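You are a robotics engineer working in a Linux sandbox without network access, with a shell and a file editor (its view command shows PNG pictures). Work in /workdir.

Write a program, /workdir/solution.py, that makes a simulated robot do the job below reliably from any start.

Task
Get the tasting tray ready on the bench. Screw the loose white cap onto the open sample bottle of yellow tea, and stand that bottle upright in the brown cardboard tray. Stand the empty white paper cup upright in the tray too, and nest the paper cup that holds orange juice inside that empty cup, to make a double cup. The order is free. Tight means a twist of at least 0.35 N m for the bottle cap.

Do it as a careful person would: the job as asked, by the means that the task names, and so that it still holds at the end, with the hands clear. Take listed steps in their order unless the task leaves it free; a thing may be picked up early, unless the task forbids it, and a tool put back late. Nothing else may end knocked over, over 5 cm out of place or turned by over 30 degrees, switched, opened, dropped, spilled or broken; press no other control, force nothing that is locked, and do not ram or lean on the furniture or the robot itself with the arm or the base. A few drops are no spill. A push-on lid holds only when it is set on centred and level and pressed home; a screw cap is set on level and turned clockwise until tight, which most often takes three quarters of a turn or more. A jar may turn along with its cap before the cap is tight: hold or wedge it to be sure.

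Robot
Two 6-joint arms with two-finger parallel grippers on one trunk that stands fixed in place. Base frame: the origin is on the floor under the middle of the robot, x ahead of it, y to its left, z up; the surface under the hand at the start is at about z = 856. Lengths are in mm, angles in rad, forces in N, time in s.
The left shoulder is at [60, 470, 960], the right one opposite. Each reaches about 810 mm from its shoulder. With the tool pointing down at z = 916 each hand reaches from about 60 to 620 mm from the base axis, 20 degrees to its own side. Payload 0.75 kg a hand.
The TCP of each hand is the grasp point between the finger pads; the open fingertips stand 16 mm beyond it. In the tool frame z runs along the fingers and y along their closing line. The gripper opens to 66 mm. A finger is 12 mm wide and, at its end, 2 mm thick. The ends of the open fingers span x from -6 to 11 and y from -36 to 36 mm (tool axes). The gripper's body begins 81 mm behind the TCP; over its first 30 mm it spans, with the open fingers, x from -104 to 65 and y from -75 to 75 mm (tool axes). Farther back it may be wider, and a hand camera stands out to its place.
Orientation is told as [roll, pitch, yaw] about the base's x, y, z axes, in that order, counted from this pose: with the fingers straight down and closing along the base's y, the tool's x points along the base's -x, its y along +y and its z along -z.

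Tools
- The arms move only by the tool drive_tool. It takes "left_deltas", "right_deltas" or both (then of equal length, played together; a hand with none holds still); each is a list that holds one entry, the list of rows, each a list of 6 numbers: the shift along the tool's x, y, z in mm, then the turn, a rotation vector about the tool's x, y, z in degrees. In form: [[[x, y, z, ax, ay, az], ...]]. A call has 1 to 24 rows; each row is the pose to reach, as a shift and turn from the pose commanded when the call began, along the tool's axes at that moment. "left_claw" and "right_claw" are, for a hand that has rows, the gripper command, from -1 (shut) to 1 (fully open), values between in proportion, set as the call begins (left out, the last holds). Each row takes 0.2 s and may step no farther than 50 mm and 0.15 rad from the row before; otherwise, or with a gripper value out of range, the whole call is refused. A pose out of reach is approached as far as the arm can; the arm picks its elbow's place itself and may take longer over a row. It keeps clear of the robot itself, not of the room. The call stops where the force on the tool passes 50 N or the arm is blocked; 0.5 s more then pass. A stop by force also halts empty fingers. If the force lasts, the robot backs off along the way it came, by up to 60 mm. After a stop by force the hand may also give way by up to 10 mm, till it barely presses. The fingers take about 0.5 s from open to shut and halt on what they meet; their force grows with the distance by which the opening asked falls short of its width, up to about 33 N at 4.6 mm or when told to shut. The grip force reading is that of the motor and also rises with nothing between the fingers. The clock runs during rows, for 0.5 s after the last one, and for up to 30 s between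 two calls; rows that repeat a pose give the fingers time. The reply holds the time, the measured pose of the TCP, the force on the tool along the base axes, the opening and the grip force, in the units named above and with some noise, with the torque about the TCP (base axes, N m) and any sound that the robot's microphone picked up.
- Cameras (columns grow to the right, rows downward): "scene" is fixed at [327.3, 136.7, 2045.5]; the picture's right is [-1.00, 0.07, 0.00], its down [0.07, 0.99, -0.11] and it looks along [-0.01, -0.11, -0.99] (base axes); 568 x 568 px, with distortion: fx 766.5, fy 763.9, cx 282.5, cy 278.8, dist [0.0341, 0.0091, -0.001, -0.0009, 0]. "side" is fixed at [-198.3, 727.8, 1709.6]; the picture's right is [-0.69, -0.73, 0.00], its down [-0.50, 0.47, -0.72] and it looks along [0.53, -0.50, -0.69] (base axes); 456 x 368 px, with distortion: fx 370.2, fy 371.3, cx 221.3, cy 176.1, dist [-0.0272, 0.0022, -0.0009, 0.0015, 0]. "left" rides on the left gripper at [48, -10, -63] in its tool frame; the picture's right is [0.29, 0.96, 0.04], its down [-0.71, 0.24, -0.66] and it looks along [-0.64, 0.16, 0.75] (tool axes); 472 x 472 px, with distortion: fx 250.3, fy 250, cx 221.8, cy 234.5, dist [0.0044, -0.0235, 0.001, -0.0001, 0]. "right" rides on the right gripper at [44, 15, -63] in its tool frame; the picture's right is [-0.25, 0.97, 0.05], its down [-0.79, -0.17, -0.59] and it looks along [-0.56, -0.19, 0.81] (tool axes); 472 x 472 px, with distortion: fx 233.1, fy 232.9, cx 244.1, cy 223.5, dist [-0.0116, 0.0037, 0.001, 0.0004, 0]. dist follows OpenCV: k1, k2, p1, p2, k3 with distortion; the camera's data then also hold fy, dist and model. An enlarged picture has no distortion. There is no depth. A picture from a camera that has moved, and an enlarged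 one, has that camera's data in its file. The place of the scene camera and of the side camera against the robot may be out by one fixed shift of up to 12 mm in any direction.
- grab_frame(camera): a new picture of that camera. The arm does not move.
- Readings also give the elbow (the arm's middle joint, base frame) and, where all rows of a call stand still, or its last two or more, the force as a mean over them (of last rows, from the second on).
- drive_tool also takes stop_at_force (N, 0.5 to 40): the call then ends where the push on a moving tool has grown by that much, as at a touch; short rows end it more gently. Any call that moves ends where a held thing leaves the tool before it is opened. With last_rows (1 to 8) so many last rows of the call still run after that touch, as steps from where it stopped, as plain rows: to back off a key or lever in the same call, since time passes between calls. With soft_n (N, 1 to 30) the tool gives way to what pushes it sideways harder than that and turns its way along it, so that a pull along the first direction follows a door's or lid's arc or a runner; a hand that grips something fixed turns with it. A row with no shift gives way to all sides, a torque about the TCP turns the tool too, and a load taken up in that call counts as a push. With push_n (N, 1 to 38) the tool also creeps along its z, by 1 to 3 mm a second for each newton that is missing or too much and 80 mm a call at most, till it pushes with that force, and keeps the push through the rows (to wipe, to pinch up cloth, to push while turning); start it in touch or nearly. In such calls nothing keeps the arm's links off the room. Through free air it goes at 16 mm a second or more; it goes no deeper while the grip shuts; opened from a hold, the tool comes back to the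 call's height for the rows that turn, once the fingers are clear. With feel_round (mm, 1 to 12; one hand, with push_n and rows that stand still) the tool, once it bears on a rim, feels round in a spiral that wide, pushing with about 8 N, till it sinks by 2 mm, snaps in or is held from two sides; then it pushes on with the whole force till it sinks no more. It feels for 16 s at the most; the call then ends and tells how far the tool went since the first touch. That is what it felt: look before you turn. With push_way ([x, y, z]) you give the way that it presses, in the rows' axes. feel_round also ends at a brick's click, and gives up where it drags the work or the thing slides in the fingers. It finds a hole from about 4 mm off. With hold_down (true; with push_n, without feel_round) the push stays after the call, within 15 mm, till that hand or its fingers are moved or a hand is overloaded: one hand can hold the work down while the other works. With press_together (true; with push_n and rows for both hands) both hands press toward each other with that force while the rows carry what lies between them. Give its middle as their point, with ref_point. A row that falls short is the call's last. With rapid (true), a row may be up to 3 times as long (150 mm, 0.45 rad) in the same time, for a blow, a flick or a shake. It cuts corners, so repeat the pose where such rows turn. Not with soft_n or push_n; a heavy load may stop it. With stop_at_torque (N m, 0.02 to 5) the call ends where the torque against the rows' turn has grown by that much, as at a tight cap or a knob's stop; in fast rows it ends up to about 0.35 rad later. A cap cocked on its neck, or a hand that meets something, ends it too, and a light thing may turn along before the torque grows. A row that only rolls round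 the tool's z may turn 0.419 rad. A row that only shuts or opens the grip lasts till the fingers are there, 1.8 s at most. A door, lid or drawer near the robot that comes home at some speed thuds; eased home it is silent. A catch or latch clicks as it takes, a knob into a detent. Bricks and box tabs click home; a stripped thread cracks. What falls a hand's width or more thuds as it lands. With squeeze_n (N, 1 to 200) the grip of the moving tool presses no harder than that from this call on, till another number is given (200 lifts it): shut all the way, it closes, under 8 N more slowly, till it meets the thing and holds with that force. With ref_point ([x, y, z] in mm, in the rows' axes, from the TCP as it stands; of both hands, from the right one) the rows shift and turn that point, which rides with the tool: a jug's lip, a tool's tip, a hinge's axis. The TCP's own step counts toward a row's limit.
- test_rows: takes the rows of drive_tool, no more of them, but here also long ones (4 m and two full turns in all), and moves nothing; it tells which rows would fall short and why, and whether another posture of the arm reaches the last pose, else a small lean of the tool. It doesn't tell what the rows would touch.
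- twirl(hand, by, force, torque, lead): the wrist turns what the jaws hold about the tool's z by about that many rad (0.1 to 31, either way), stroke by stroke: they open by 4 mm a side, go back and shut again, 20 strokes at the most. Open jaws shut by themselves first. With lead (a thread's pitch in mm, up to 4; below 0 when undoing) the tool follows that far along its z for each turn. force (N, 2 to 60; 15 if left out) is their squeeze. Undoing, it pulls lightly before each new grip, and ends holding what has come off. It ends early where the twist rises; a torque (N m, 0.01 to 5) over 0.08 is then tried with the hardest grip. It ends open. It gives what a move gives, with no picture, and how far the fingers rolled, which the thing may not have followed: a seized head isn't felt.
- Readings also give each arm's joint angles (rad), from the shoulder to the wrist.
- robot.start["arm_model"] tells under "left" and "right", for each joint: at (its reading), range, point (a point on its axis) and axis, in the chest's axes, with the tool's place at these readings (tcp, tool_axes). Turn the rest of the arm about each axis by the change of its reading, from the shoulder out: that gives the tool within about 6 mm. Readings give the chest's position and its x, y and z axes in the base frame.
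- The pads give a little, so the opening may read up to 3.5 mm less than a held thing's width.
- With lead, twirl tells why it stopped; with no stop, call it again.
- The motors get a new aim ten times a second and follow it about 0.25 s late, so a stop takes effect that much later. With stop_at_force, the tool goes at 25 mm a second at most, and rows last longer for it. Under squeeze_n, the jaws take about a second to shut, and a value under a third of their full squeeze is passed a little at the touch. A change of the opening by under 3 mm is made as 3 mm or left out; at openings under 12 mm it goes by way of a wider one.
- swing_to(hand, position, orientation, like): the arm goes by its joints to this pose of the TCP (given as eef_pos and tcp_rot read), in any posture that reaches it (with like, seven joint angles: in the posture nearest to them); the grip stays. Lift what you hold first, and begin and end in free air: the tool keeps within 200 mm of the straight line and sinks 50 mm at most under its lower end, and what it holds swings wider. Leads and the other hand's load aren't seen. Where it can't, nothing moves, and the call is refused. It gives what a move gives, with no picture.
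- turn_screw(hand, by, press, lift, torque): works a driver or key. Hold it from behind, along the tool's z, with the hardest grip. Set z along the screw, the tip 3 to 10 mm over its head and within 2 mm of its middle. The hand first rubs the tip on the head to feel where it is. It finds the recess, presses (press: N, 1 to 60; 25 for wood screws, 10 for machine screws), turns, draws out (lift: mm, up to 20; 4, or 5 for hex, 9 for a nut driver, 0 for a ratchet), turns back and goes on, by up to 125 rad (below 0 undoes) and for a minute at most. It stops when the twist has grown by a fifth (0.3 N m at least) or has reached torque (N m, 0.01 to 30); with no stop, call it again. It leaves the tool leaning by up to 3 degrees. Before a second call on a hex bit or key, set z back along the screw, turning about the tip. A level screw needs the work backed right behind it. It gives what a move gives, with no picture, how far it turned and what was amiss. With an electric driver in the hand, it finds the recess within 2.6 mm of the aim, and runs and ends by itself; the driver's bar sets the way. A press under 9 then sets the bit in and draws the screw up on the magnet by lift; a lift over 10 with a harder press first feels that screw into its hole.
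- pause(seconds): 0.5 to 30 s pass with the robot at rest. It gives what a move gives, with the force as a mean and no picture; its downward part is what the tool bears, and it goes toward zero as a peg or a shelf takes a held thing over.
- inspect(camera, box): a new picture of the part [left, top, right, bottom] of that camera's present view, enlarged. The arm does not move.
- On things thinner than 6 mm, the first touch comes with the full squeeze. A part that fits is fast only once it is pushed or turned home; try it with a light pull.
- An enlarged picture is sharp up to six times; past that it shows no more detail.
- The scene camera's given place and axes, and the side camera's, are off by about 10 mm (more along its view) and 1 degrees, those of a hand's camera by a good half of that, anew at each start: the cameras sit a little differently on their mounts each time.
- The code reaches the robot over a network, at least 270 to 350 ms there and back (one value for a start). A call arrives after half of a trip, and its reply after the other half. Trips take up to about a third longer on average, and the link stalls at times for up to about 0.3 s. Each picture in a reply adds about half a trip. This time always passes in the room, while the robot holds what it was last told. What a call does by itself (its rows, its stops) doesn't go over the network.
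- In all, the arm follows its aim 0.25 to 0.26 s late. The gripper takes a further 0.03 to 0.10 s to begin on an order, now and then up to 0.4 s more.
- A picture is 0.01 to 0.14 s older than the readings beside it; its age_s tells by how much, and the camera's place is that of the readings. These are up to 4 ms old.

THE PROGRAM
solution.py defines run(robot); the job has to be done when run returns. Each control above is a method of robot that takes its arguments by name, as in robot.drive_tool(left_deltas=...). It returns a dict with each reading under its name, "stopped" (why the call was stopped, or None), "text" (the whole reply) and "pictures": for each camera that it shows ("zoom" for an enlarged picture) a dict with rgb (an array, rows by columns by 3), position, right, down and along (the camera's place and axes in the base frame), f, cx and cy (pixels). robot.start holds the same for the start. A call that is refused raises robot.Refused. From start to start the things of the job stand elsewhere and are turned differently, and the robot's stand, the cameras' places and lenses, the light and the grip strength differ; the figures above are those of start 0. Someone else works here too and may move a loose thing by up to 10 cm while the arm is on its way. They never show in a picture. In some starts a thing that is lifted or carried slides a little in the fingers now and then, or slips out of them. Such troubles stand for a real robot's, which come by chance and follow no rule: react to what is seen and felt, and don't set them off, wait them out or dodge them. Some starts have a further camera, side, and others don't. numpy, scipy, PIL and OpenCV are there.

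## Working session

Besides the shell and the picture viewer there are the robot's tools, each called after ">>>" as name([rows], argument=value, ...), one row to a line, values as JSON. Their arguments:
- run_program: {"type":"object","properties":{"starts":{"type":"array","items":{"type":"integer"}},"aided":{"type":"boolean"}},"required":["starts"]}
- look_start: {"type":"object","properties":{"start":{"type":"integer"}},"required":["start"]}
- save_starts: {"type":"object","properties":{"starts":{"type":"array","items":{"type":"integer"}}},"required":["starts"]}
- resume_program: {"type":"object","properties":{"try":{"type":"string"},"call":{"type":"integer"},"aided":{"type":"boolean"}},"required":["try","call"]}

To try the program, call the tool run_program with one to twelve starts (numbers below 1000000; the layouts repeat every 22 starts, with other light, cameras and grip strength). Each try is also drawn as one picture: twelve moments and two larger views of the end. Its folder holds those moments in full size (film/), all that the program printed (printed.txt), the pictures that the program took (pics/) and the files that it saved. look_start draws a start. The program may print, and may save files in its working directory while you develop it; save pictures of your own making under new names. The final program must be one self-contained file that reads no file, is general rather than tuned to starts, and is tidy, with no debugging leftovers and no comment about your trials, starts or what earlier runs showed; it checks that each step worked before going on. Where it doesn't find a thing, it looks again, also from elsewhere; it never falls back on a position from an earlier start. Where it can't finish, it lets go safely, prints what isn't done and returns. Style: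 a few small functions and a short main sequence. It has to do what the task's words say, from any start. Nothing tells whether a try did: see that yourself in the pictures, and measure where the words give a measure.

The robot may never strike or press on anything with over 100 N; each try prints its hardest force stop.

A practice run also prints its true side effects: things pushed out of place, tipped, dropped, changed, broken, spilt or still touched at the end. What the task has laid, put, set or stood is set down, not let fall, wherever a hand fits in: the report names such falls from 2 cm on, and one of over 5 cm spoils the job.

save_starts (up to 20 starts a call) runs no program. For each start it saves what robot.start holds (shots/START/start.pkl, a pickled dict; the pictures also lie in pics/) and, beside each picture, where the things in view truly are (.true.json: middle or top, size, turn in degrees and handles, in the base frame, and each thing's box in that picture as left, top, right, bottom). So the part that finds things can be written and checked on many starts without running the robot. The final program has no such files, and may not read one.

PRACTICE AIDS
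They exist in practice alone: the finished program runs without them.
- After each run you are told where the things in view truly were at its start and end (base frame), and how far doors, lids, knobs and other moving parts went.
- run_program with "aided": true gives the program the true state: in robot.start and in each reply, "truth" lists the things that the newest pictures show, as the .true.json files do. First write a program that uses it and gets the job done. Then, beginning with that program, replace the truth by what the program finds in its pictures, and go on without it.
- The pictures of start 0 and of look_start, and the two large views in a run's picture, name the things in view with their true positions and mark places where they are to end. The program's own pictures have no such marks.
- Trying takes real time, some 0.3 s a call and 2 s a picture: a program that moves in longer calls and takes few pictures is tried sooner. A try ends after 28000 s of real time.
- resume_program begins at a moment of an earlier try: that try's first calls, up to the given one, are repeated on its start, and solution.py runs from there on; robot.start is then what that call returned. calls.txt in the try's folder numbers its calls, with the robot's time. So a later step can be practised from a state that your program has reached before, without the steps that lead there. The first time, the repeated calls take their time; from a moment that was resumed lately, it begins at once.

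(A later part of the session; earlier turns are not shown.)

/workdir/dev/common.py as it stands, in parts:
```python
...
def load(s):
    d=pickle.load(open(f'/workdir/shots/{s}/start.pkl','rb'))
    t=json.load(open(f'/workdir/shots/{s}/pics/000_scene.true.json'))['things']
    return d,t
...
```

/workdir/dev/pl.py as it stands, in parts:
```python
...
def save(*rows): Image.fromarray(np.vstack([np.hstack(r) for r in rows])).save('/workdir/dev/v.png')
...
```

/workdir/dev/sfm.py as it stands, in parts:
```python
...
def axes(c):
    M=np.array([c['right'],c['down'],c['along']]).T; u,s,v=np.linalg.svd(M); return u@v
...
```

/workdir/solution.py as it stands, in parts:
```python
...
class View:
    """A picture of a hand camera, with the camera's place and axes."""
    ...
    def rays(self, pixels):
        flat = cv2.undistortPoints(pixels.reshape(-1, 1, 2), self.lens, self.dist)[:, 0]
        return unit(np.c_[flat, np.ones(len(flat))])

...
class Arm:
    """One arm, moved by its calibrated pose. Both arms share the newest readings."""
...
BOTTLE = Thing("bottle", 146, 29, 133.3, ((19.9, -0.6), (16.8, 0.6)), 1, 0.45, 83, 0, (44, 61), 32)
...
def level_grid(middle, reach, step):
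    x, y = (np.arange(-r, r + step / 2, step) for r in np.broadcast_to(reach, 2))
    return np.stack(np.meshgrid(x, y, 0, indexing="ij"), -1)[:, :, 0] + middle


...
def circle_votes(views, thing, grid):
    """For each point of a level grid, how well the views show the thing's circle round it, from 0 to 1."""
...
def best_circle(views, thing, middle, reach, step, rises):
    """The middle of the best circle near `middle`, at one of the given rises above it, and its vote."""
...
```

>>> run_program(starts=[172,173,174,175,176,177,178,179,180,181,182,183])

```text
start 172: the program ran to its end; ended at 467 s after 243 calls; force stops 0; side effects: none; picture: runs/073_start172/film.png
truly, at the start (base frame, mm): tea sample bottle middle [419.0, 245.0, 932.0], turned 144.0 degrees; delivery tray top [420.0, -69.0, 863.0], turned -9.0 degrees; paper tasting cup middle [328.0, -236.0, 892.0], turned -44.0 degrees; paper tasting cup middle [433.0, -270.0, 892.0], turned 113.0 degrees; bottle cap middle [303.0, 94.0, 867.0], turned -34.0 degrees; cardboard delivery tray middle [420.0, -69.0, 887.0], turned -9.0 degrees; delivery card middle [522.0, -153.0, 859.0], turned -23.0 degrees; stationery drawer middle [342.0, 70.0, 733.0], slid to 0.0 (shut 0.0, open 330.0); spares drawer middle [352.0, -323.0, 733.0], slid to 0.0 (shut 0.0, open 330.0)
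truly, at the end (base frame, mm): tea sample bottle middle [371.0, -25.0, 936.0], turned 120.0 degrees; delivery tray top [420.0, -69.0, 863.0], turned -9.0 degrees; paper tasting cup middle [443.0, -99.0, 897.0], turned -11.0 degrees; paper tasting cup middle [443.0, -99.0, 921.0], turned 124.0 degrees; bottle cap middle [371.0, -25.0, 1005.0], turned 26.0 degrees; sponge middle [571.0, -421.0, 875.0]; oolong tea bottle middle [599.0, 487.0, 960.0], turned -88.0 degrees; orange juice bottle middle [556.0, 586.0, 958.0], turned -98.0 degrees; cardboard delivery tray middle [420.0, -69.0, 887.0], turned -9.0 degrees; delivery card middle [522.0, -153.0, 859.0], turned -23.0 degrees
truly, parts that move: stationery drawer slides from 0 (shut) to 330 (open) mm: 0 at the start, 0 to 0 on the way, 0 at the end; spares drawer slides from 0 (shut) to 330 (open) mm: 0 at the start, 0 to 0 on the way, 0 at the end; tag drawer slides from 0 (shut) to 330 (open) mm: 0 at the start, 0 to 0 on the way, 0 at the end; print button slides from 0 (shut) to 3 (open) mm: -0 at the start, -0 to -0 on the way, -0 at the end; power button slides from 0 (shut) to 3 (open) mm: -0 at the start, -0 to -0 on the way, -0 at the end; kitchen scale tare button slides from 0 (shut) to 2 (open) mm: -0 at the start, -0 to -0 on the way, -0 at the end; sticker roll lid turns from 0 (shut) to 105 (open) degrees: -0 at the start, -0 to -0 on the way, -0 at the end

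start 173: the program ran to its end; ended at 504 s after 277 calls; force stops 0; side effects: none; picture: runs/073_start173/film.png
truly, at the start (base frame, mm): tea sample bottle middle [498.0, 171.0, 942.0], turned -78.0 degrees; delivery tray top [448.0, -122.0, 873.0], turned -13.0 degrees; paper tasting cup middle [416.0, -241.0, 902.0], turned -99.0 degrees; paper tasting cup middle [327.0, -366.0, 902.0], turned 50.0 degrees; cardboard delivery tray middle [448.0, -122.0, 898.0], turned -13.0 degrees; bottle cap middle [720.0, 589.0, 1066.0], turned -81.0 degrees; bottle cap middle [414.0, 34.0, 877.0], turned -82.0 degrees; bottle cap middle [690.0, 492.0, 1061.0], turned -106.0 degrees; peach tea bottle middle [720.0, 589.0, 970.0], turned -81.0 degrees; orange juice bottle middle [690.0, 492.0, 967.0], turned -106.0 degrees; delivery card middle [605.0, -301.0, 869.0], turned -77.0 degrees; spares drawer middle [371.0, -383.0, 742.0], slid to 0.0 (shut 0.0, open 330.0); bottle cap middle [719.0, 388.0, 1066.0], turned -96.0 degrees; stationery drawer middle [411.0, 8.0, 742.0], slid to 0.0 (shut 0.0, open 330.0)
truly, at the end (base frame, mm): tea sample bottle middle [404.0, -77.0, 946.0], turned -58.0 degrees; delivery tray top [448.0, -122.0, 873.0], turned -13.0 degrees; paper tasting cup middle [474.0, -156.0, 906.0], turned -116.0 degrees; paper tasting cup middle [475.0, -156.0, 931.0], turned 38.0 degrees; bottle cap middle [404.0, -77.0, 1014.0], turned 6.0 degrees; cardboard delivery tray middle [448.0, -122.0, 898.0], turned -13.0 degrees; spares drawer middle [371.0, -383.0, 742.0], slid to 0.0 (shut 0.0, open 330.0); sponge middle [564.0, -518.0, 885.0]; tag drawer middle [451.0, 399.0, 742.0], slid to 0.0 (shut 0.0, open 330.0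); delivery card middle [605.0, -301.0, 869.0], turned -77.0 degrees
truly, parts that move: spares drawer slides from 0 (shut) to 330 (open) mm: 0 at the start, 0 to 0 on the way, 0 at the end; stationery drawer slides from 0 (shut) to 330 (open) mm: 0 at the start, 0 to 0 on the way, 0 at the end; tag drawer slides from 0 (shut) to 330 (open) mm: 0 at the start, 0 to 0 on the way, 0 at the end; kitchen scale tare button slides from 0 (shut) to 2 (open) mm: -0 at the start, -0 to -0 on the way, -0 at the end; power button slides from 0 (shut) to 3 (open) mm: -0 at the start, -0 to -0 on the way, -0 at the end; print button slides from 0 (shut) to 3 (open) mm: -0 at the start, -0 to -0 on the way, -0 at the end; sticker roll lid turns from 0 (shut) to 105 (open) degrees: -0 at the start, -0 to -0 on the way, -0 at the end

start 174: the program ran to its end; ended at 496 s after 269 calls; force stops 0; side effects: none; picture: runs/073_start174/film.png
truly, at the start (base frame, mm): tea sample bottle middle [436.0, 256.0, 929.0], turned 17.0 degrees; delivery tray top [457.0, -11.0, 859.0], turned 8.0 degrees; paper tasting cup middle [370.0, -219.0, 889.0], turned 131.0 degrees; paper tasting cup middle [455.0, -163.0, 889.0], turned -12.0 degrees; bottle cap middle [302.0, 186.0, 864.0], turned -43.0 degrees; cardboard delivery tray middle [457.0, -11.0, 883.0], turned 8.0 degrees; stationery drawer middle [377.0, 92.0, 729.0], slid to 0.0 (shut 0.0, open 330.0); delivery card middle [578.0, -165.0, 856.0], turned -48.0 degrees; spares drawer middle [414.0, -300.0, 729.0], slid to 0.0 (shut 0.0, open 330.0)
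truly, at the end (base frame, mm): tea sample bottle middle [491.0, 17.0, 932.0], turned 0.0 degrees; delivery tray top [457.0, -11.0, 859.0], turned 8.0 degrees; paper tasting cup middle [405.0, -44.0, 892.0], turned 141.0 degrees; paper tasting cup middle [405.0, -44.0, 917.0], turned 4.0 degrees; bottle cap middle [556.0, 621.0, 1048.0], turned -95.0 degrees; tag drawer middle [340.0, 483.0, 729.0], slid to 0.0 (shut 0.0, open 330.0); oolong tea bottle middle [606.0, 525.0, 957.0], turned -85.0 degrees; spares drawer middle [414.0, -300.0, 729.0], slid to 0.0 (shut 0.0, open 330.0); orange juice bottle middle [556.0, 621.0, 954.0], turned -95.0 degrees; bottle cap middle [491.0, 17.0, 1001.0], turned -14.0 degrees
truly, parts that move: stationery drawer slides from 0 (shut) to 330 (open) mm: 0 at the start, 0 to 0 on the way, 0 at the end; spares drawer slides from 0 (shut) to 330 (open) mm: 0 at the start, 0 to 0 on the way, 0 at the end; tag drawer slides from 0 (shut) to 330 (open) mm: 0 at the start, 0 to 0 on the way, 0 at the end; kitchen scale tare button slides from 0 (shut) to 2 (open) mm: -0 at the start, -0 to -0 on the way, -0 at the end; power button slides from 0 (shut) to 3 (open) mm: -0 at the start, -0 to -0 on the way, -0 at the end; print button slides from 0 (shut) to 3 (open) mm: -0 at the start, -0 to -0 on the way, -0 at the end

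start 175: the program ran to its end; ended at 468 s after 242 calls; force stops 0; side effects: none; picture: runs/073_start175/film.png
truly, at the start (base frame, mm): tea sample bottle middle [535.0, 302.0, 930.0], turned 136.0 degrees; delivery tray top [455.0, 90.0, 861.0], turned -1.0 degrees; paper tasting cup middle [379.0, -209.0, 890.0], turned 162.0 degrees; paper tasting cup middle [469.0, -111.0, 890.0], turned -98.0 degrees; bottle cap middle [587.0, 699.0, 1049.0], turned -98.0 degrees; bottle cap middle [603.0, 800.0, 1054.0], turned -73.0 degrees; cardboard delivery tray middle [455.0, 90.0, 884.0], turned -1.0 degrees; orange juice bottle middle [587.0, 699.0, 956.0], turned -98.0 degrees; peach tea bottle middle [603.0, 800.0, 958.0], turned -73.0 degrees; bottle cap middle [631.0, 601.0, 1054.0], turned -88.0 degrees; oolong tea bottle middle [631.0, 601.0, 958.0], turned -88.0 degrees; delivery card middle [614.0, -73.0, 857.0], turned -78.0 degrees; spares drawer middle [398.0, -213.0, 731.0], slid to 0.0 (shut 0.0, open 330.0); tag drawer middle [364.0, 573.0, 731.0], slid to 0.0 (shut 0.0, open 330.0); bottle cap middle [338.0, 297.0, 865.0], turned -48.0 degrees; kitchen scale tare button middle [652.0, 30.0, 876.0], slid to -0.0 (shut 0.0, open 2.0)
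truly, at the end (base frame, mm): tea sample bottle middle [498.0, 118.0, 934.0], turned 110.0 degrees; delivery tray top [455.0, 90.0, 861.0], turned -1.0 degrees; paper tasting cup middle [401.0, 62.0, 894.0], turned 179.0 degrees; paper tasting cup middle [401.0, 62.0, 918.0], turned -82.0 degrees; bottle cap middle [498.0, 118.0, 1002.0], turned 146.0 degrees; cardboard delivery tray middle [455.0, 90.0, 884.0], turned -1.0 degrees; bottle cap middle [631.0, 601.0, 1054.0], turned -88.0 degrees; spares drawer middle [398.0, -213.0, 731.0], slid to 0.0 (shut 0.0, open 330.0); tag drawer middle [364.0, 573.0, 731.0], slid to 0.0 (shut 0.0, open 330.0)
truly, parts that move: spares drawer slides from 0 (shut) to 330 (open) mm: 0 at the start, 0 to 0 on the way, 0 at the end; tag drawer slides from 0 (shut) to 330 (open) mm: 0 at the start, 0 to 0 on the way, 0 at the end; kitchen scale tare button slides from 0 (shut) to 2 (open) mm: -0 at the start, -0 to -0 on the way, -0 at the end; stationery drawer slides from 0 (shut) to 330 (open) mm: 0 at the start, 0 to 0 on the way, 0 at the end; print button slides from 0 (shut) to 3 (open) mm: -0 at the start, -0 to -0 on the way, -0 at the end; power button slides from 0 (shut) to 3 (open) mm: -0 at the start, -0 to -0 on the way, -0 at the end; sticker roll lid turns from 0 (shut) to 105 (open) degrees: -0 at the start, -0 to -0 on the way, -0 at the end

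start 176: the program ran to its end; ended at 490 s after 245 calls; force stops 0; side effects: none; picture: runs/073_start176/film.png
truly, at the start (base frame, mm): tea sample bottle middle [491.0, 264.0, 929.0], turned -98.0 degrees; delivery tray top [467.0, 33.0, 861.0], turned -15.0 degrees; paper tasting cup middle [326.0, -186.0, 889.0], turned 69.0 degrees; paper tasting cup middle [495.0, -265.0, 889.0], turned 23.0 degrees; bottle cap middle [624.0, 652.0, 1049.0], turned -101.0 degrees; bottle cap middle [647.0, 751.0, 1054.0], turned -76.0 degrees; cardboard delivery tray middle [467.0, 33.0, 886.0], turned -15.0 degrees; orange juice bottle middle [624.0, 652.0, 955.0], turned -101.0 degrees; peach tea bottle middle [647.0, 751.0, 957.0], turned -76.0 degrees; bottle cap middle [662.0, 551.0, 1054.0], turned -91.0 degrees; delivery card middle [580.0, -132.0, 856.0], turned -71.0 degrees; spares drawer middle [376.0, -246.0, 730.0], slid to 0.0 (shut 0.0, open 330.0); oolong tea bottle middle [662.0, 551.0, 957.0], turned -91.0 degrees; tag drawer middle [394.0, 540.0, 730.0], slid to 0.0 (shut 0.0, open 330.0); bottle cap middle [382.0, 214.0, 864.0], turned -98.0 degrees
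truly, at the end (base frame, mm): tea sample bottle middle [491.0, 62.0, 934.0], turned -127.0 degrees; delivery tray top [467.0, 33.0, 861.0], turned -15.0 degrees; paper tasting cup middle [394.0, 21.0, 894.0], turned 78.0 degrees; paper tasting cup middle [394.0, 21.0, 918.0], turned 53.0 degrees; bottle cap middle [491.0, 62.0, 1002.0], turned -21.0 degrees; spares drawer middle [376.0, -246.0, 730.0], slid to 0.0 (shut 0.0, open 330.0); sponge middle [614.0, -414.0, 872.0]; bottle cap middle [662.0, 551.0, 1054.0], turned -91.0 degrees
truly, parts that move: spares drawer slides from 0 (shut) to 330 (open) mm: 0 at the start, 0 to 0 on the way, 0 at the end; tag drawer slides from 0 (shut) to 330 (open) mm: 0 at the start, 0 to 0 on the way, 0 at the end; stationery drawer slides from 0 (shut) to 330 (open) mm: 0 at the start, 0 to 0 on the way, 0 at the end; kitchen scale tare button slides from 0 (shut) to 2 (open) mm: -0 at the start, -0 to -0 on the way, -0 at the end; print button slides from 0 (shut) to 3 (open) mm: -0 at the start, -0 to -0 on the way, -0 at the end; power button slides from 0 (shut) to 3 (open) mm: -0 at the start, -0 to -0 on the way, -0 at the end; sticker roll lid turns from 0 (shut) to 105 (open) degrees: -0 at the start, -0 to -0 on the way, -0 at the end

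start 177: the program ran to its end; ended at 459 s after 246 calls; force stops 0; side effects: none; picture: runs/073_start177/film.png
truly, at the start (base frame, mm): tea sample bottle middle [485.0, 227.0, 929.0], turned 162.0 degrees; delivery tray top [451.0, 49.0, 860.0], turned 11.0 degrees; paper tasting cup middle [324.0, -157.0, 889.0], turned 125.0 degrees; paper tasting cup middle [446.0, -145.0, 889.0], turned 9.0 degrees; bottle cap middle [327.0, 264.0, 864.0], turned -38.0 degrees; cardboard delivery tray middle [451.0, 49.0, 885.0], turned 11.0 degrees; delivery card middle [555.0, -50.0, 856.0], turned -75.0 degrees; spares drawer middle [382.0, -225.0, 729.0], slid to 0.0 (shut 0.0, open 330.0); stationery drawer middle [365.0, 168.0, 729.0], slid to 0.0 (shut 0.0, open 330.0); kitchen scale tare button middle [654.0, -115.0, 874.0], slid to -0.0 (shut 0.0, open 2.0)
truly, at the end (base frame, mm): tea sample bottle middle [468.0, 88.0, 933.0], turned 140.0 degrees; delivery tray top [451.0, 49.0, 860.0], turned 11.0 degrees; paper tasting cup middle [401.0, 12.0, 893.0], turned 127.0 degrees; paper tasting cup middle [401.0, 12.0, 917.0], turned 26.0 degrees; bottle cap middle [468.0, 88.0, 1001.0], turned 8.0 degrees; bottle cap middle [615.0, 590.0, 1053.0], turned -88.0 degrees; spares drawer middle [382.0, -225.0, 729.0], slid to 0.0 (shut 0.0, open 330.0)
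truly, parts that move: spares drawer slides from 0 (shut) to 330 (open) mm: 0 at the start, 0 to 0 on the way, 0 at the end; stationery drawer slides from 0 (shut) to 330 (open) mm: 0 at the start, 0 to 0 on the way, 0 at the end; kitchen scale tare button slides from 0 (shut) to 2 (open) mm: -0 at the start, -0 to -0 on the way, -0 at the end; print button slides from 0 (shut) to 3 (open) mm: -0 at the start, -0 to -0 on the way, -0 at the end; power button slides from 0 (shut) to 3 (open) mm: -0 at the start, -0 to -0 on the way, -0 at the end; tag drawer slides from 0 (shut) to 330 (open) mm: 0 at the start, 0 to 0 on the way, 0 at the end; sticker roll lid turns from 0 (shut) to 105 (open) degrees: -0 at the start, -0 to -0 on the way, -0 at the end

start 178: the program ran to its end; ended at 438 s after 239 calls; force stops 0; side effects: none; picture: runs/073_start178/film.png
truly, at the start (base frame, mm): tea sample bottle middle [436.0, 252.0, 942.0], turned 58.0 degrees; delivery tray top [462.0, -33.0, 873.0], turned 5.0 degrees; paper tasting cup middle [387.0, -298.0, 902.0], turned 57.0 degrees; paper tasting cup middle [537.0, -237.0, 902.0], turned -86.0 degrees; bottle cap middle [348.0, 79.0, 877.0], turned -79.0 degrees; cardboard delivery tray middle [462.0, -33.0, 897.0], turned 5.0 degrees; delivery card middle [607.0, -181.0, 869.0], turned -88.0 degrees; stationery drawer middle [384.0, 87.0, 743.0], slid to 0.0 (shut 0.0, open 330.0); spares drawer middle [403.0, -306.0, 743.0], slid to 0.0 (shut 0.0, open 330.0)
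truly, at the end (base frame, mm): tea sample bottle middle [407.0, -11.0, 946.0], turned 33.0 degrees; delivery tray top [462.0, -33.0, 873.0], turned 5.0 degrees; paper tasting cup middle [501.0, -65.0, 906.0], turned 104.0 degrees; paper tasting cup middle [501.0, -65.0, 930.0], turned -56.0 degrees; tag drawer middle [365.0, 479.0, 743.0], slid to 0.0 (shut 0.0, open 330.0); bottle cap middle [588.0, 607.0, 1061.0], turned -97.0 degrees; bottle cap middle [407.0, -11.0, 1014.0], turned -20.0 degrees; spares drawer middle [403.0, -306.0, 743.0], slid to 0.0 (shut 0.0, open 330.0); sponge middle [605.0, -418.0, 885.0]; oolong tea bottle middle [632.0, 509.0, 970.0], turned -87.0 degrees; orange juice bottle middle [588.0, 607.0, 968.0], turned -97.0 degrees
truly, parts that move: stationery drawer slides from 0 (shut) to 330 (open) mm: 0 at the start, 0 to 0 on the way, 0 at the end; spares drawer slides from 0 (shut) to 330 (open) mm: 0 at the start, 0 to 0 on the way, 0 at the end; tag drawer slides from 0 (shut) to 330 (open) mm: 0 at the start, 0 to 0 on the way, 0 at the end; kitchen scale tare button slides from 0 (shut) to 2 (open) mm: -0 at the start, -0 to -0 on the way, -0 at the end; power button slides from 0 (shut) to 3 (open) mm: -0 at the start, -0 to -0 on the way, -0 at the end; print button slides from 0 (shut) to 3 (open) mm: -0 at the start, -0 to -0 on the way, -0 at the end; sticker roll lid turns from 0 (shut) to 105 (open) degrees: -0 at the start, -0 to -0 on the way, -0 at the end

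start 179: the program ran to its end; ended at 512 s after 258 calls; force stops 0; side effects: none; picture: runs/073_start179/film.png
truly, at the start (base frame, mm): tea sample bottle middle [511.0, 227.0, 925.0], turned 16.0 degrees; delivery tray top [455.0, 47.0, 856.0], turned 11.0 degrees; paper tasting cup middle [409.0, -106.0, 885.0], turned -34.0 degrees; paper tasting cup middle [518.0, -176.0, 885.0], turned -97.0 degrees; bottle cap middle [547.0, 712.0, 1045.0], turned -95.0 degrees; bottle cap middle [557.0, 813.0, 1050.0], turned -70.0 degrees; orange juice bottle middle [547.0, 712.0, 951.0], turned -95.0 degrees; peach tea bottle middle [557.0, 813.0, 953.0], turned -70.0 degrees; cardboard delivery tray middle [455.0, 47.0, 880.0], turned 11.0 degrees; bottle cap middle [596.0, 616.0, 1050.0], turned -85.0 degrees; oolong tea bottle middle [596.0, 616.0, 953.0], turned -85.0 degrees; bottle cap middle [332.0, 213.0, 860.0], turned -141.0 degrees; delivery card middle [597.0, -79.0, 852.0], turned -73.0 degrees; spares drawer middle [403.0, -209.0, 726.0], slid to 0.0 (shut 0.0, open 330.0)
truly, at the end (base frame, mm): tea sample bottle middle [486.0, 84.0, 929.0], turned -4.0 degrees; delivery tray top [455.0, 47.0, 856.0], turned 11.0 degrees; paper tasting cup middle [410.0, 11.0, 889.0], turned -23.0 degrees; paper tasting cup middle [410.0, 11.0, 913.0], turned -78.0 degrees; bottle cap middle [486.0, 84.0, 998.0], turned -72.0 degrees; sponge middle [588.0, -355.0, 868.0]; bottle cap middle [596.0, 616.0, 1050.0], turned -85.0 degrees
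truly, parts that move: spares drawer slides from 0 (shut) to 330 (open) mm: 0 at the start, 0 to 0 on the way, 0 at the end; stationery drawer slides from 0 (shut) to 330 (open) mm: 0 at the start, 0 to 0 on the way, 0 at the end; print button slides from 0 (shut) to 3 (open) mm: -0 at the start, -0 to -0 on the way, -0 at the end; power button slides from 0 (shut) to 3 (open) mm: -0 at the start, -0 to -0 on the way, -0 at the end; kitchen scale tare button slides from 0 (shut) to 2 (open) mm: -0 at the start, -0 to -0 on the way, -0 at the end; tag drawer slides from 0 (shut) to 330 (open) mm: 0 at the start, 0 to 0 on the way, 0 at the end; sticker roll lid turns from 0 (shut) to 105 (open) degrees: -0 at the start, -0 to -0 on the way, -0 at the end

start 180: the program ran to its end; ended at 665 s after 357 calls; force stops 0; side effects: none; picture: runs/073_start180/film.png
truly, at the start (base frame, mm): tea sample bottle middle [461.0, 280.0, 932.0], turned -177.0 degrees; delivery tray top [435.0, 64.0, 863.0], turned 2.0 degrees; paper tasting cup middle [284.0, -220.0, 892.0], turned 67.0 degrees; paper tasting cup middle [502.0, -224.0, 892.0], turned -111.0 degrees; bottle cap middle [317.0, 207.0, 867.0], turned -54.0 degrees; cardboard delivery tray middle [435.0, 64.0, 888.0], turned 2.0 degrees; delivery card middle [567.0, -93.0, 859.0], turned -76.0 degrees; stationery drawer middle [353.0, 164.0, 733.0], slid to 0.0 (shut 0.0, open 330.0); spares drawer middle [340.0, -229.0, 733.0], slid to 0.0 (shut 0.0, open 330.0)
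truly, at the end (base frame, mm): tea sample bottle middle [461.0, 95.0, 936.0], turned 166.0 degrees; delivery tray top [435.0, 64.0, 863.0], turned 2.0 degrees; paper tasting cup middle [373.0, 35.0, 896.0], turned 78.0 degrees; paper tasting cup middle [373.0, 35.0, 921.0], turned -80.0 degrees; bottle cap middle [461.0, 95.0, 1005.0], turned 75.0 degrees; sponge middle [578.0, -408.0, 875.0]; spares drawer middle [340.0, -229.0, 733.0], slid to 0.0 (shut 0.0, open 330.0); bottle cap middle [635.0, 565.0, 1057.0], turned -92.0 degrees; cardboard delivery tray middle [435.0, 64.0, 888.0], turned 2.0 degrees; tag drawer middle [367.0, 557.0, 733.0], slid to 0.0 (shut 0.0, open 330.0)
truly, parts that move: stationery drawer slides from 0 (shut) to 330 (open) mm: 0 at the start, 0 to 0 on the way, 0 at the end; spares drawer slides from 0 (shut) to 330 (open) mm: 0 at the start, 0 to 0 on the way, 0 at the end; print button slides from 0 (shut) to 3 (open) mm: -0 at the start, -0 to -0 on the way, -0 at the end; sticker roll lid turns from 0 (shut) to 105 (open) degrees: -0 at the start, -0 to -0 on the way, -0 at the end; power button slides from 0 (shut) to 3 (open) mm: -0 at the start, -0 to -0 on the way, -0 at the end; kitchen scale tare button slides from 0 (shut) to 2 (open) mm: -0 at the start, -0 to -0 on the way, -0 at the end; tag drawer slides from 0 (shut) to 330 (open) mm: 0 at the start, 0 to 0 on the way, 0 at the end
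setback: the bottle is not where it was expected

start 181: the program ran to its end; ended at 482 s after 266 calls; force stops 0; side effects: none; picture: runs/073_start181/film.png
truly, at the start (base frame, mm): tea sample bottle middle [397.0, 219.0, 930.0], turned 141.0 degrees; delivery tray top [422.0, 30.0, 860.0], turned -3.0 degrees; paper tasting cup middle [373.0, -183.0, 890.0], turned 33.0 degrees; paper tasting cup middle [391.0, -295.0, 890.0], turned 76.0 degrees; bottle cap middle [327.0, 185.0, 865.0], turned -147.0 degrees; cardboard delivery tray middle [422.0, 30.0, 882.0], turned -3.0 degrees; stationery drawer middle [340.0, 137.0, 730.0], slid to 0.0 (shut 0.0, open 330.0); delivery card middle [524.0, -167.0, 857.0], turned -25.0 degrees; kitchen scale tare button middle [592.0, -41.0, 875.0], slid to -0.0 (shut 0.0, open 2.0); spares drawer middle [342.0, -257.0, 730.0], slid to 0.0 (shut 0.0, open 330.0)
truly, at the end (base frame, mm): tea sample bottle middle [462.0, 58.0, 933.0], turned 132.0 degrees; delivery tray top [422.0, 30.0, 860.0], turned -3.0 degrees; paper tasting cup middle [369.0, 15.0, 893.0], turned 54.0 degrees; paper tasting cup middle [369.0, 16.0, 918.0], turned 105.0 degrees; sponge middle [522.0, -397.0, 873.0]; bottle cap middle [462.0, 59.0, 1002.0], turned -90.0 degrees; bottle cap middle [565.0, 648.0, 1049.0], turned -100.0 degrees; spares drawer middle [342.0, -257.0, 730.0], slid to 0.0 (shut 0.0, open 330.0); delivery card middle [524.0, -167.0, 857.0], turned -25.0 degrees; oolong tea bottle middle [606.0, 548.0, 958.0], turned -90.0 degrees; tag drawer middle [338.0, 530.0, 730.0], slid to 0.0 (shut 0.0, open 330.0)
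truly, parts that move: stationery drawer slides from 0 (shut) to 330 (open) mm: 0 at the start, 0 to 0 on the way, 0 at the end; kitchen scale tare button slides from 0 (shut) to 2 (open) mm: -0 at the start, -0 to -0 on the way, -0 at the end; spares drawer slides from 0 (shut) to 330 (open) mm: 0 at the start, 0 to 0 on the way, 0 at the end; print button slides from 0 (shut) to 3 (open) mm: -0 at the start, -0 to -0 on the way, -0 at the end; sticker roll lid turns from 0 (shut) to 105 (open) degrees: -0 at the start, -0 to -0 on the way, -0 at the end; power button slides from 0 (shut) to 3 (open) mm: -0 at the start, -0 to -0 on the way, -0 at the end; tag drawer slides from 0 (shut) to 330 (open) mm: 0 at the start, 0 to 0 on the way, 0 at the end

start 182: the program ran to its end; ended at 494 s after 249 calls; force stops 0; side effects: none; picture: runs/073_start182/film.png
truly, at the start (base frame, mm): tea sample bottle middle [468.0, 164.0, 925.0], turned 158.0 degrees; delivery tray top [431.0, -51.0, 856.0], turned 14.0 degrees; paper tasting cup middle [306.0, -321.0, 885.0], turned -151.0 degrees; paper tasting cup middle [406.0, -323.0, 885.0], turned 122.0 degrees; bottle cap middle [340.0, 69.0, 860.0], turned -90.0 degrees; cardboard delivery tray middle [431.0, -51.0, 880.0], turned 14.0 degrees; delivery card middle [557.0, -239.0, 852.0], turned -128.0 degrees; stationery drawer middle [374.0, 45.0, 725.0], slid to 0.0 (shut 0.0, open 330.0); kitchen scale tare button middle [624.0, -178.0, 870.0], slid to -0.0 (shut 0.0, open 2.0); spares drawer middle [385.0, -348.0, 725.0], slid to 0.0 (shut 0.0, open 330.0); sponge middle [544.0, -460.0, 868.0]
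truly, at the end (base frame, mm): tea sample bottle middle [370.0, -33.0, 929.0], turned 143.0 degrees; delivery tray top [431.0, -51.0, 856.0], turned 14.0 degrees; paper tasting cup middle [468.0, -70.0, 889.0], turned -91.0 degrees; paper tasting cup middle [468.0, -70.0, 913.0], turned 171.0 degrees; bottle cap middle [369.0, -33.0, 997.0], turned 111.0 degrees; bottle cap middle [586.0, 561.0, 1044.0], turned -98.0 degrees; bottle cap middle [629.0, 463.0, 1049.0], turned -88.0 degrees; sponge middle [544.0, -460.0, 868.0]; spares drawer middle [385.0, -348.0, 725.0], slid to 0.0 (shut 0.0, open 330.0); tag drawer middle [362.0, 438.0, 725.0], slid to 0.0 (shut 0.0, open 330.0); orange juice bottle middle [586.0, 561.0, 950.0], turned -98.0 degrees; oolong tea bottle middle [629.0, 463.0, 953.0], turned -88.0 degrees; delivery card middle [557.0, -239.0, 852.0], turned -128.0 degrees; cardboard delivery tray middle [431.0, -51.0, 880.0], turned 14.0 degrees
truly, parts that move: stationery drawer slides from 0 (shut) to 330 (open) mm: 0 at the start, 0 to 0 on the way, 0 at the end; kitchen scale tare button slides from 0 (shut) to 2 (open) mm: -0 at the start, -0 to -0 on the way, -0 at the end; spares drawer slides from 0 (shut) to 330 (open) mm: 0 at the start, 0 to 0 on the way, 0 at the end; tag drawer slides from 0 (shut) to 330 (open) mm: 0 at the start, 0 to 0 on the way, 0 at the end; power button slides from 0 (shut) to 3 (open) mm: -0 at the start, -0 to -0 on the way, -0 at the end; print button slides from 0 (shut) to 3 (open) mm: -0 at the start, -0 to -0 on the way, -0 at the end

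start 183: the program ran to its end; ended at 515 s after 260 calls; force stops 0; side effects: none; picture: runs/073_start183/film.png
truly, at the start (base frame, mm): tea sample bottle middle [409.0, 239.0, 941.0], turned -172.0 degrees; delivery tray top [481.0, -42.0, 872.0], turned -4.0 degrees; paper tasting cup middle [315.0, -212.0, 901.0], turned -86.0 degrees; paper tasting cup middle [423.0, -176.0, 901.0], turned -20.0 degrees; cardboard delivery tray middle [481.0, -42.0, 896.0], turned -4.0 degrees; bottle cap middle [431.0, 152.0, 876.0], turned -141.0 degrees; delivery card middle [578.0, -214.0, 868.0], turned -52.0 degrees; bottle cap middle [688.0, 560.0, 1061.0], turned -105.0 degrees; stationery drawer middle [416.0, 73.0, 742.0], slid to 0.0 (shut 0.0, open 330.0)
truly, at the end (base frame, mm): tea sample bottle middle [430.0, -6.0, 945.0], turned 169.0 degrees; delivery tray top [481.0, -42.0, 872.0], turned -4.0 degrees; paper tasting cup middle [506.0, -82.0, 905.0], turned -60.0 degrees; paper tasting cup middle [506.0, -82.0, 929.0], turned -15.0 degrees; spares drawer middle [381.0, -319.0, 742.0], slid to 0.0 (shut 0.0, open 330.0); sponge middle [553.0, -521.0, 884.0]; bottle cap middle [430.0, -6.0, 1013.0], turned 133.0 degrees; tag drawer middle [451.0, 464.0, 742.0], slid to 0.0 (shut 0.0, open 330.0)
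truly, parts that move: stationery drawer slides from 0 (shut) to 330 (open) mm: 0 at the start, 0 to 0 on the way, 0 at the end; spares drawer slides from 0 (shut) to 330 (open) mm: 0 at the start, 0 to 0 on the way, 0 at the end; tag drawer slides from 0 (shut) to 330 (open) mm: 0 at the start, 0 to 0 on the way, 0 at the end; print button slides from 0 (shut) to 3 (open) mm: -0 at the start, -0 to -0 on the way, -0 at the end; power button slides from 0 (shut) to 3 (open) mm: -0 at the start, -0 to -0 on the way, -0 at the end; kitchen scale tare button slides from 0 (shut) to 2 (open) mm: -0 at the start, -0 to -0 on the way, -0 at the end; sticker roll lid turns from 0 (shut) to 105 (open) degrees: -0 at the start, -0 to -0 on the way, -0 at the end
```

```bash
cd /workdir; python - <<'E'
import glob,json,numpy as np,cv2
from PIL import Image,ImageDraw
tray={172:(420,-69),173:(448,-122),174:(457,-11),175:(455,90),176:(467,33),177:(451,49),178:(462,-33),179:(455,47),180:(435,64),181:(422,30),182:(431,-51),183:(481,-42)}
W=Image.new('RGB',(1280,960))
for i,(n,t) in enumerate(tray.items()):
    d=f'runs/073_start{n}'; best=None
    for f in sorted(glob.glob(d+'/pics/*.json'))[-22:]:
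        p=json.load(open(f)); v=np.array([*t,930])-p['position']; z=v@p['along']
        u,w=p['cx']+p['f']*(v@p['right'])/z,p['cy']+p['f']*(v@p['down'])/z
        s=abs(u-236)+1.5*abs(w-120)
        if z>0 and (best is None or s<best[0]): best=(s,f,u,w,p['f']*150/z)
    s,f,u,w,r=best; im=Image.open(f[:-4]+'png').crop((u-r,w-r*.8,u+r,w+r*1.2)).resize((320,320),Image.LANCZOS); ImageDraw.Draw(im).text((4,4),str(n),fill='red'); W.paste(im,(i%4*320,i//4*320))
    fs=[x.split('/')[-1][:-4] for x in sorted(glob.glob(d+'/pics/*.png'))][26:-22]
    print(n,' '.join(x[:3]+x[4] for x in fs))
W.save('dev/v.png')
E
```

```text
172 043l 052l 054l 065l 069l 085r 101l 104l 147l 158l 161l 163l 173l 181r 201r 204r 216r 242r
173 043l 070l 075l 087l 089l 096l 103l 116r 131l 134l 180l 190l 193l 195l 210l 218r 237r 241r 255r 278r
174 043l 062l 067l 078l 080l 090l 094l 110r 127l 130l 168l 182l 185l 187l 197l 205r 225r 229r 245r 269r
175 044l 053l 055l 058l 072l 077l 091r 105l 108l 153l 162l 164l 166l 175l 183r 202r 205r 220r 241r
176 043l 055l 058l 060l 073l 076l 090r 104l 108l 145l 156l 158l 160l 170l 178r 198r 201r 211r 243r
177 043l 053l 056l 066l 070l 085r 100l 103l 141l 152l 154l 157l 166l 173r 204r 207r 219r 245r
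178 043l 052l 054l 064l 069l 085r 100l 103l 146l 156l 158l 160l 170l 178r 198r 202r 215r 237r
179 044l 063l 068l 078l 080l 090l 094l 111r 127l 130l 170l 179l 181l 183l 193l 201r 220r 223r 233r 258r
180 043l 062l 067l 079l 081l 092l 096l 111r 128l 149l 153l 154r 157l 158r 160l 161r 163l 164r 166l 167r 170l 171r 173l 174r 176l 177r 179l 180r 183l 184r 186l 187r 191l 205r 220l 224l 263l 277l 279l 281l 291l 298r 319r 322r 337r 362r
181 043l 070l 075l 086l 088l 098l 101l 117r 131l 134l 175l 183l 185l 188l 199l 206r 228r 231r 243r 266r
182 044l 060l 063l 073l 076l 092r 106l 110l 159l 168l 170l 172l 181l 189r 207r 210r 223r 250r
183 045l 066l 071l 081l 083l 093l 096l 110r 127l 131l 173l 180l 183l 185l 196l 204r 221r 224r 236r 261r
```

View /workdir/dev/v.png

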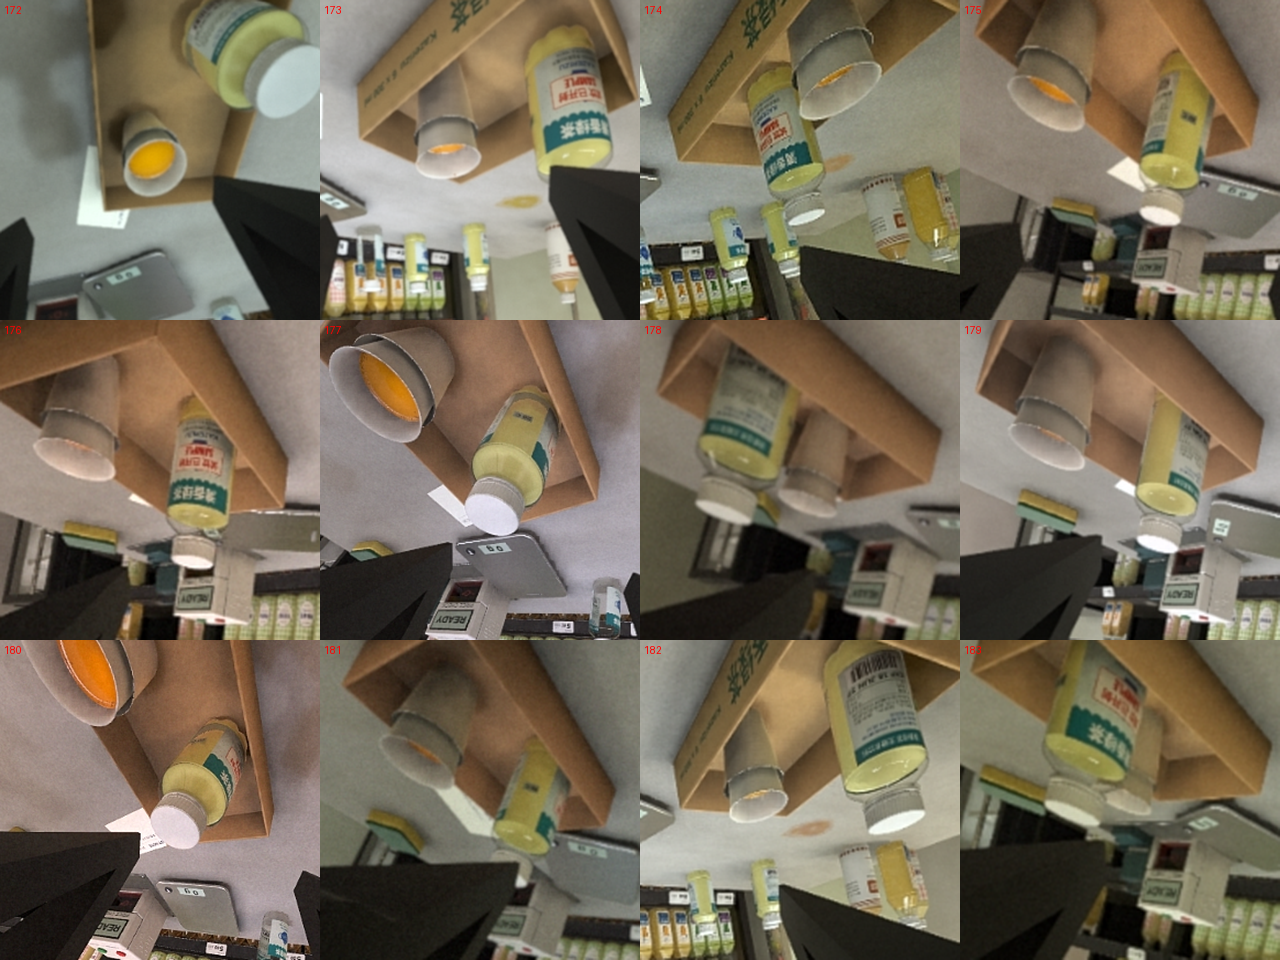

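View /workdir/runs/073_start180/film.png

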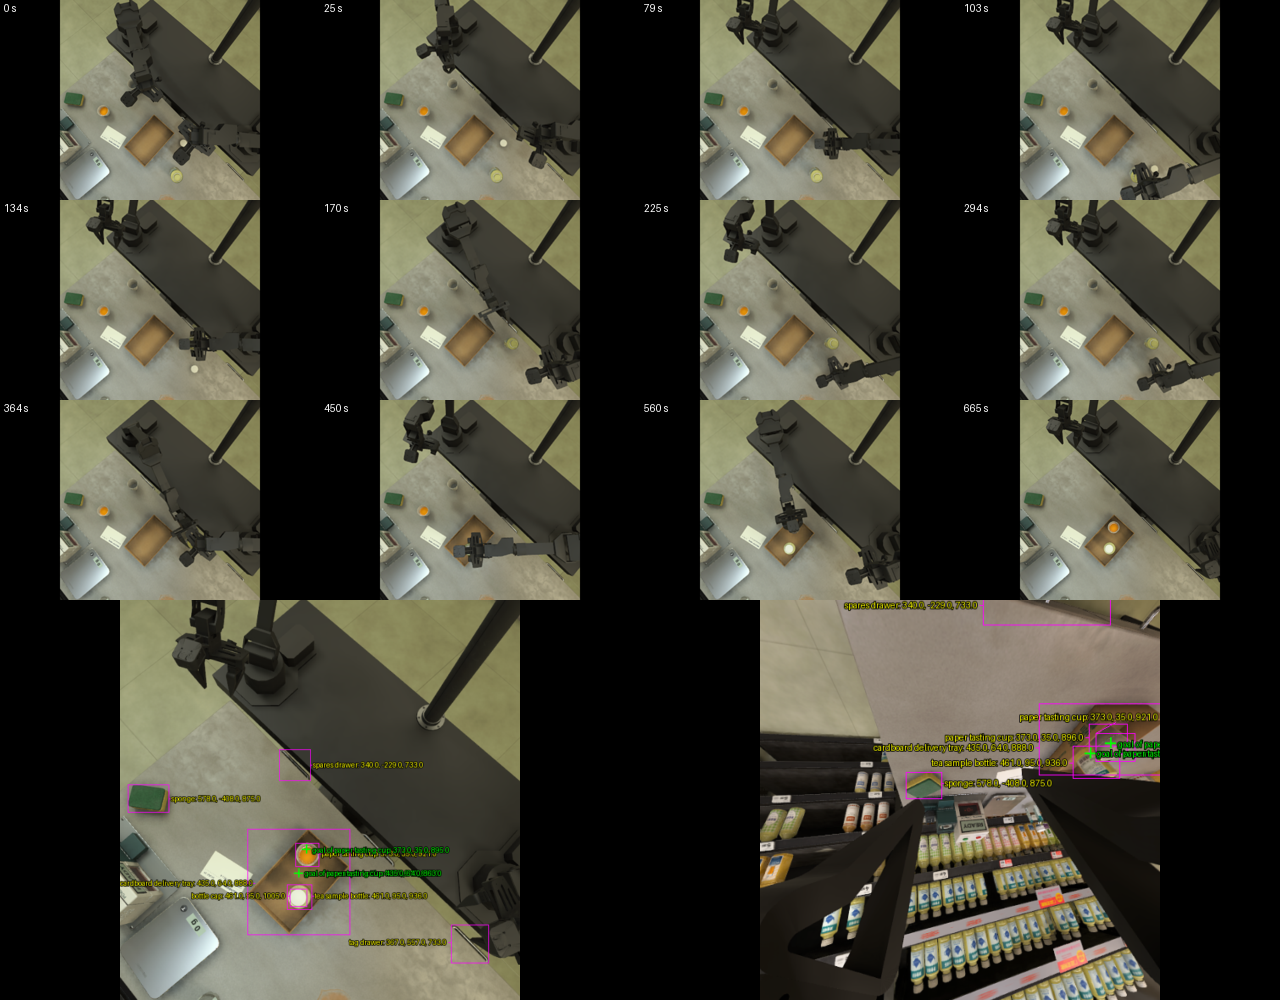

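```bash
cd /workdir; python - <<'E'
from PIL import Image
W=Image.new('RGB',(1416,472))
for i,n in enumerate(('128','220','224')): W.paste(Image.open(f'runs/073_start180/pics/{n}_left.png'),(i*472,0))
W.save('dev/v.png')
E
for f in runs/05[1478]_*/trace.txt runs/069_*/trace.txt; do awk '/== seat_cap/{s=1;n=0} s&&/find bottle/{v[n++]=$(NF-2); if(n==2){printf "%s/%s ",v[0],v[1]; s=0}}' $f; done
```

```text
0.52/0.50 0.51/0.39 0.52/0.60 0.82/0.95 0.52/0.72 0.78/0.79 0.51/0.45 0.64/0.69 0.58/0.72 0.71/0.99 0.81/1.03 0.84/0.83 0.76/0.88 0.55/0.55 0.74/0.74 0.66/0.83 0.38/0.46 0.62/0.66 0.89/0.93 0.72/0.88 0.52/0.75 0.70/0.78 0.69/0.81 0.65/0.73 0.54/0.66 0.60/0.58 0.47/0.45 0.52/0.71 0.73/0.81 0.77/0.86 0.42/0.52 0.45/0.45 0.66/0.66 0.47/0.51 0.56/0.51 0.40/0.37 0.72/0.59 0.60/0.55 0.69/0.68 0.81/0.79 0.54/0.71 0.74/0.57 0.74/0.65 0.68/0.86 0.74/0.79 0.58/0.66 0.48/0.60 0.36/0.47 
```

View /workdir/dev/v.png

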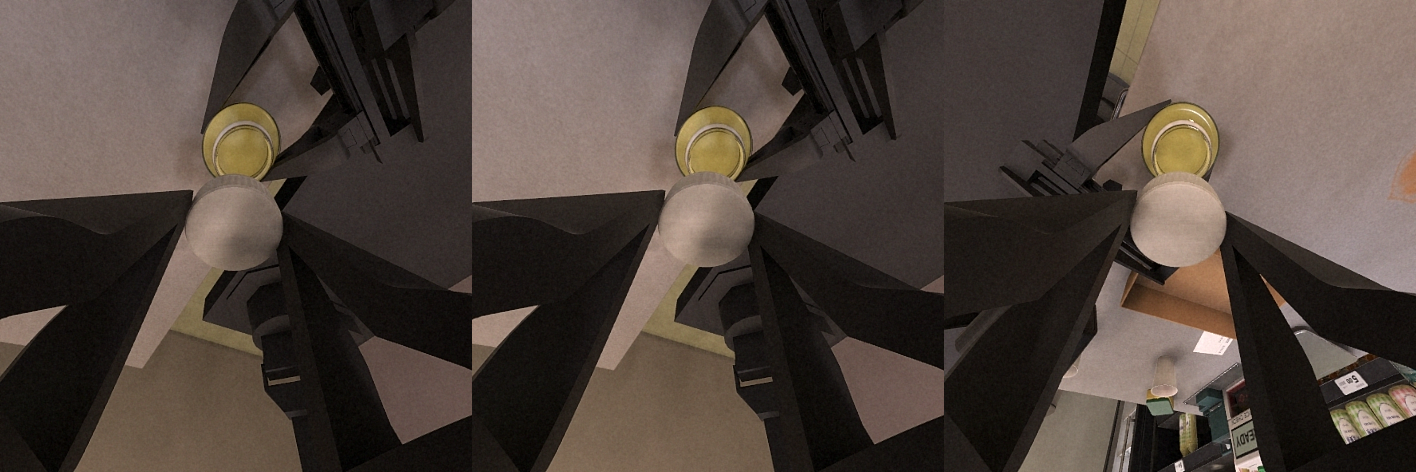

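```bash
cd /workdir; cmp solution.py dev/final_v2.py; cat > dev/t77.py <<'E'
# votes at the neck in seat_cap: by height, runner-up peak, and difference between the two sides
import sys,glob,pickle,re,json
from PIL import Image
exec(''.join(open(f).read() for f in sorted(glob.glob('/workdir/src/[a-y]_*.py'))))
def note(*a): pass
def scan(v,mark):
    by=[best_circle([v],BOTTLE,mark,4,.5,(r,))[1] for r in range(-6,7,2)]
    g=level_grid(mark,14+32,1.25); V=circle_votes([v],BOTTLE,g)*(np.abs(g-mark)[...,:2]<=14).all(2)
    far=np.linalg.norm(g-mark,axis=2)>2.5
    return np.round(by,2), round(float(V[~far].max()),2), round(float(V[far].max()),2)
R_=[]
for ref in sorted(glob.glob('/workdir/runs/05[1478]_*')+glob.glob('/workdir/runs/069_*')+glob.glob('/workdir/runs/07[4-9]_*')):
    try: T=open(ref+'/trace.txt').read()
    except OSError: continue
    if '== seat_cap' not in T: continue
    m=re.findall(r'\n(\d+)  grab_frame camera=left.*?find bottle \[(.*?)\] vote (\S+)',T.split('== seat_cap')[1],re.S)[:2]
    marks=[np.array(x[1].split(),float) for x in m]; R_.append(round(np.linalg.norm(marks[0]-marks[1]),1))
    if min(float(x[2]) for x in m)>.5: continue
    L=pickle.load(open(ref+'/log.pkl','rb'))
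    class R: start=L[0][2]
    readings=dict(R.start); left=Arm(R,'left',readings); left.errors=np.load(ref+'/err.npy')[0]
    for x,mark in zip(m,marks):
        readings.update(L[int(x[0])-1][2]); print(ref[-12:],x[2],*scan(View(left,L[int(x[0])][2]['pictures']['left']),mark))
print(np.sort(R_))
left.errors*=0
for n in ('128','220','224'):
    f=f'/workdir/runs/073_start180/pics/{n}_left.'; p=json.load(open(f+'json')); p['rgb']=np.array(Image.open(f+'png').convert('RGB')); v=View(left,p)
    d=v.axes@v.rays(np.array([243.,150.]))[0]; mark=v.place+d*(992.3-v.place[2])/d[2]
    mark=best_circle([v],BOTTLE,mark,6,.5,(0,))[0]; print(n,*scan(v,mark))
E
python dev/t77.py
```

```text
051_start112 0.52 [0.71 0.7  0.61 0.52 0.49 0.43 0.35] 0.64 0.43
051_start112 0.50 [0.78 0.71 0.61 0.5  0.5  0.46 0.39] 0.64 0.37
051_start113 0.51 [0.68 0.61 0.52 0.52 0.52 0.52 0.5 ] 0.54 0.26
051_start113 0.39 [0.7  0.62 0.51 0.4  0.36 0.35 0.33] 0.47 0.38
051_start118 0.51 [0.76 0.72 0.63 0.49 0.48 0.48 0.43] 0.61 0.33
051_start118 0.45 [0.76 0.68 0.58 0.46 0.51 0.54 0.58] 0.55 0.48
054_start129 0.38 [0.66 0.63 0.54 0.34 0.29 0.27 0.31] 0.45 0.32
054_start129 0.46 [0.56 0.55 0.52 0.46 0.38 0.37 0.36] 0.55 0.22
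058_start135 0.47 [0.78 0.72 0.64 0.48 0.43 0.4  0.36] 0.66 0.22
058_start135 0.45 [0.84 0.77 0.63 0.45 0.42 0.45 0.47] 0.69 0.27
058_start139 0.42 [0.74 0.68 0.6  0.43 0.32 0.29 0.3 ] 0.54 0.23
058_start139 0.52 [0.83 0.76 0.65 0.52 0.48 0.49 0.52] 0.59 0.3
058_start140 0.45 [0.59 0.55 0.47 0.47 0.47 0.45 0.4 ] 0.62 0.44
058_start140 0.45 [0.68 0.57 0.47 0.45 0.49 0.49 0.46] 0.58 0.28
058_start142 0.47 [0.51 0.51 0.49 0.46 0.4  0.38 0.4 ] 0.58 0.22
058_start142 0.51 [0.63 0.65 0.62 0.51 0.37 0.28 0.28] 0.69 0.32
058_start146 0.40 [0.46 0.46 0.42 0.37 0.38 0.39 0.38] 0.57 0.24
058_start146 0.37 [0.54 0.52 0.45 0.37 0.32 0.33 0.35] 0.58 0.32
069_start170 0.48 [0.82 0.77 0.66 0.5  0.45 0.38 0.3 ] 0.68 0.37
069_start170 0.60 [0.81 0.74 0.64 0.6  0.58 0.54 0.49] 0.72 0.46
069_start171 0.36 [0.69 0.65 0.53 0.32 0.29 0.34 0.36] 0.54 0.36
069_start171 0.47 [0.63 0.58 0.53 0.47 0.42 0.36 0.31] 0.59 0.29
[0.8 0.9 0.9 1.  1.1 1.2 1.3 1.4 1.4 1.4 1.4 1.4 1.6 1.6 1.8 1.8 1.8 1.8
 1.8 1.8 1.9 1.9 2.1 2.1 2.3 2.4 2.5 2.5 2.5 2.6 2.6 2.7 2.7 2.8 2.9 3.
 3.  3.  3.2 3.5 3.6 3.6 3.8 4.3 4.3 4.6 4.9 5.1]
128 [0.49 0.43 0.34 0.31 0.33 0.35 0.36] 0.49 0.19
220 [0.46 0.44 0.39 0.39 0.41 0.4  0.38] 0.54 0.27
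224 [0.48 0.47 0.44 0.41 0.37 0.38 0.36] 0.61 0.28
```

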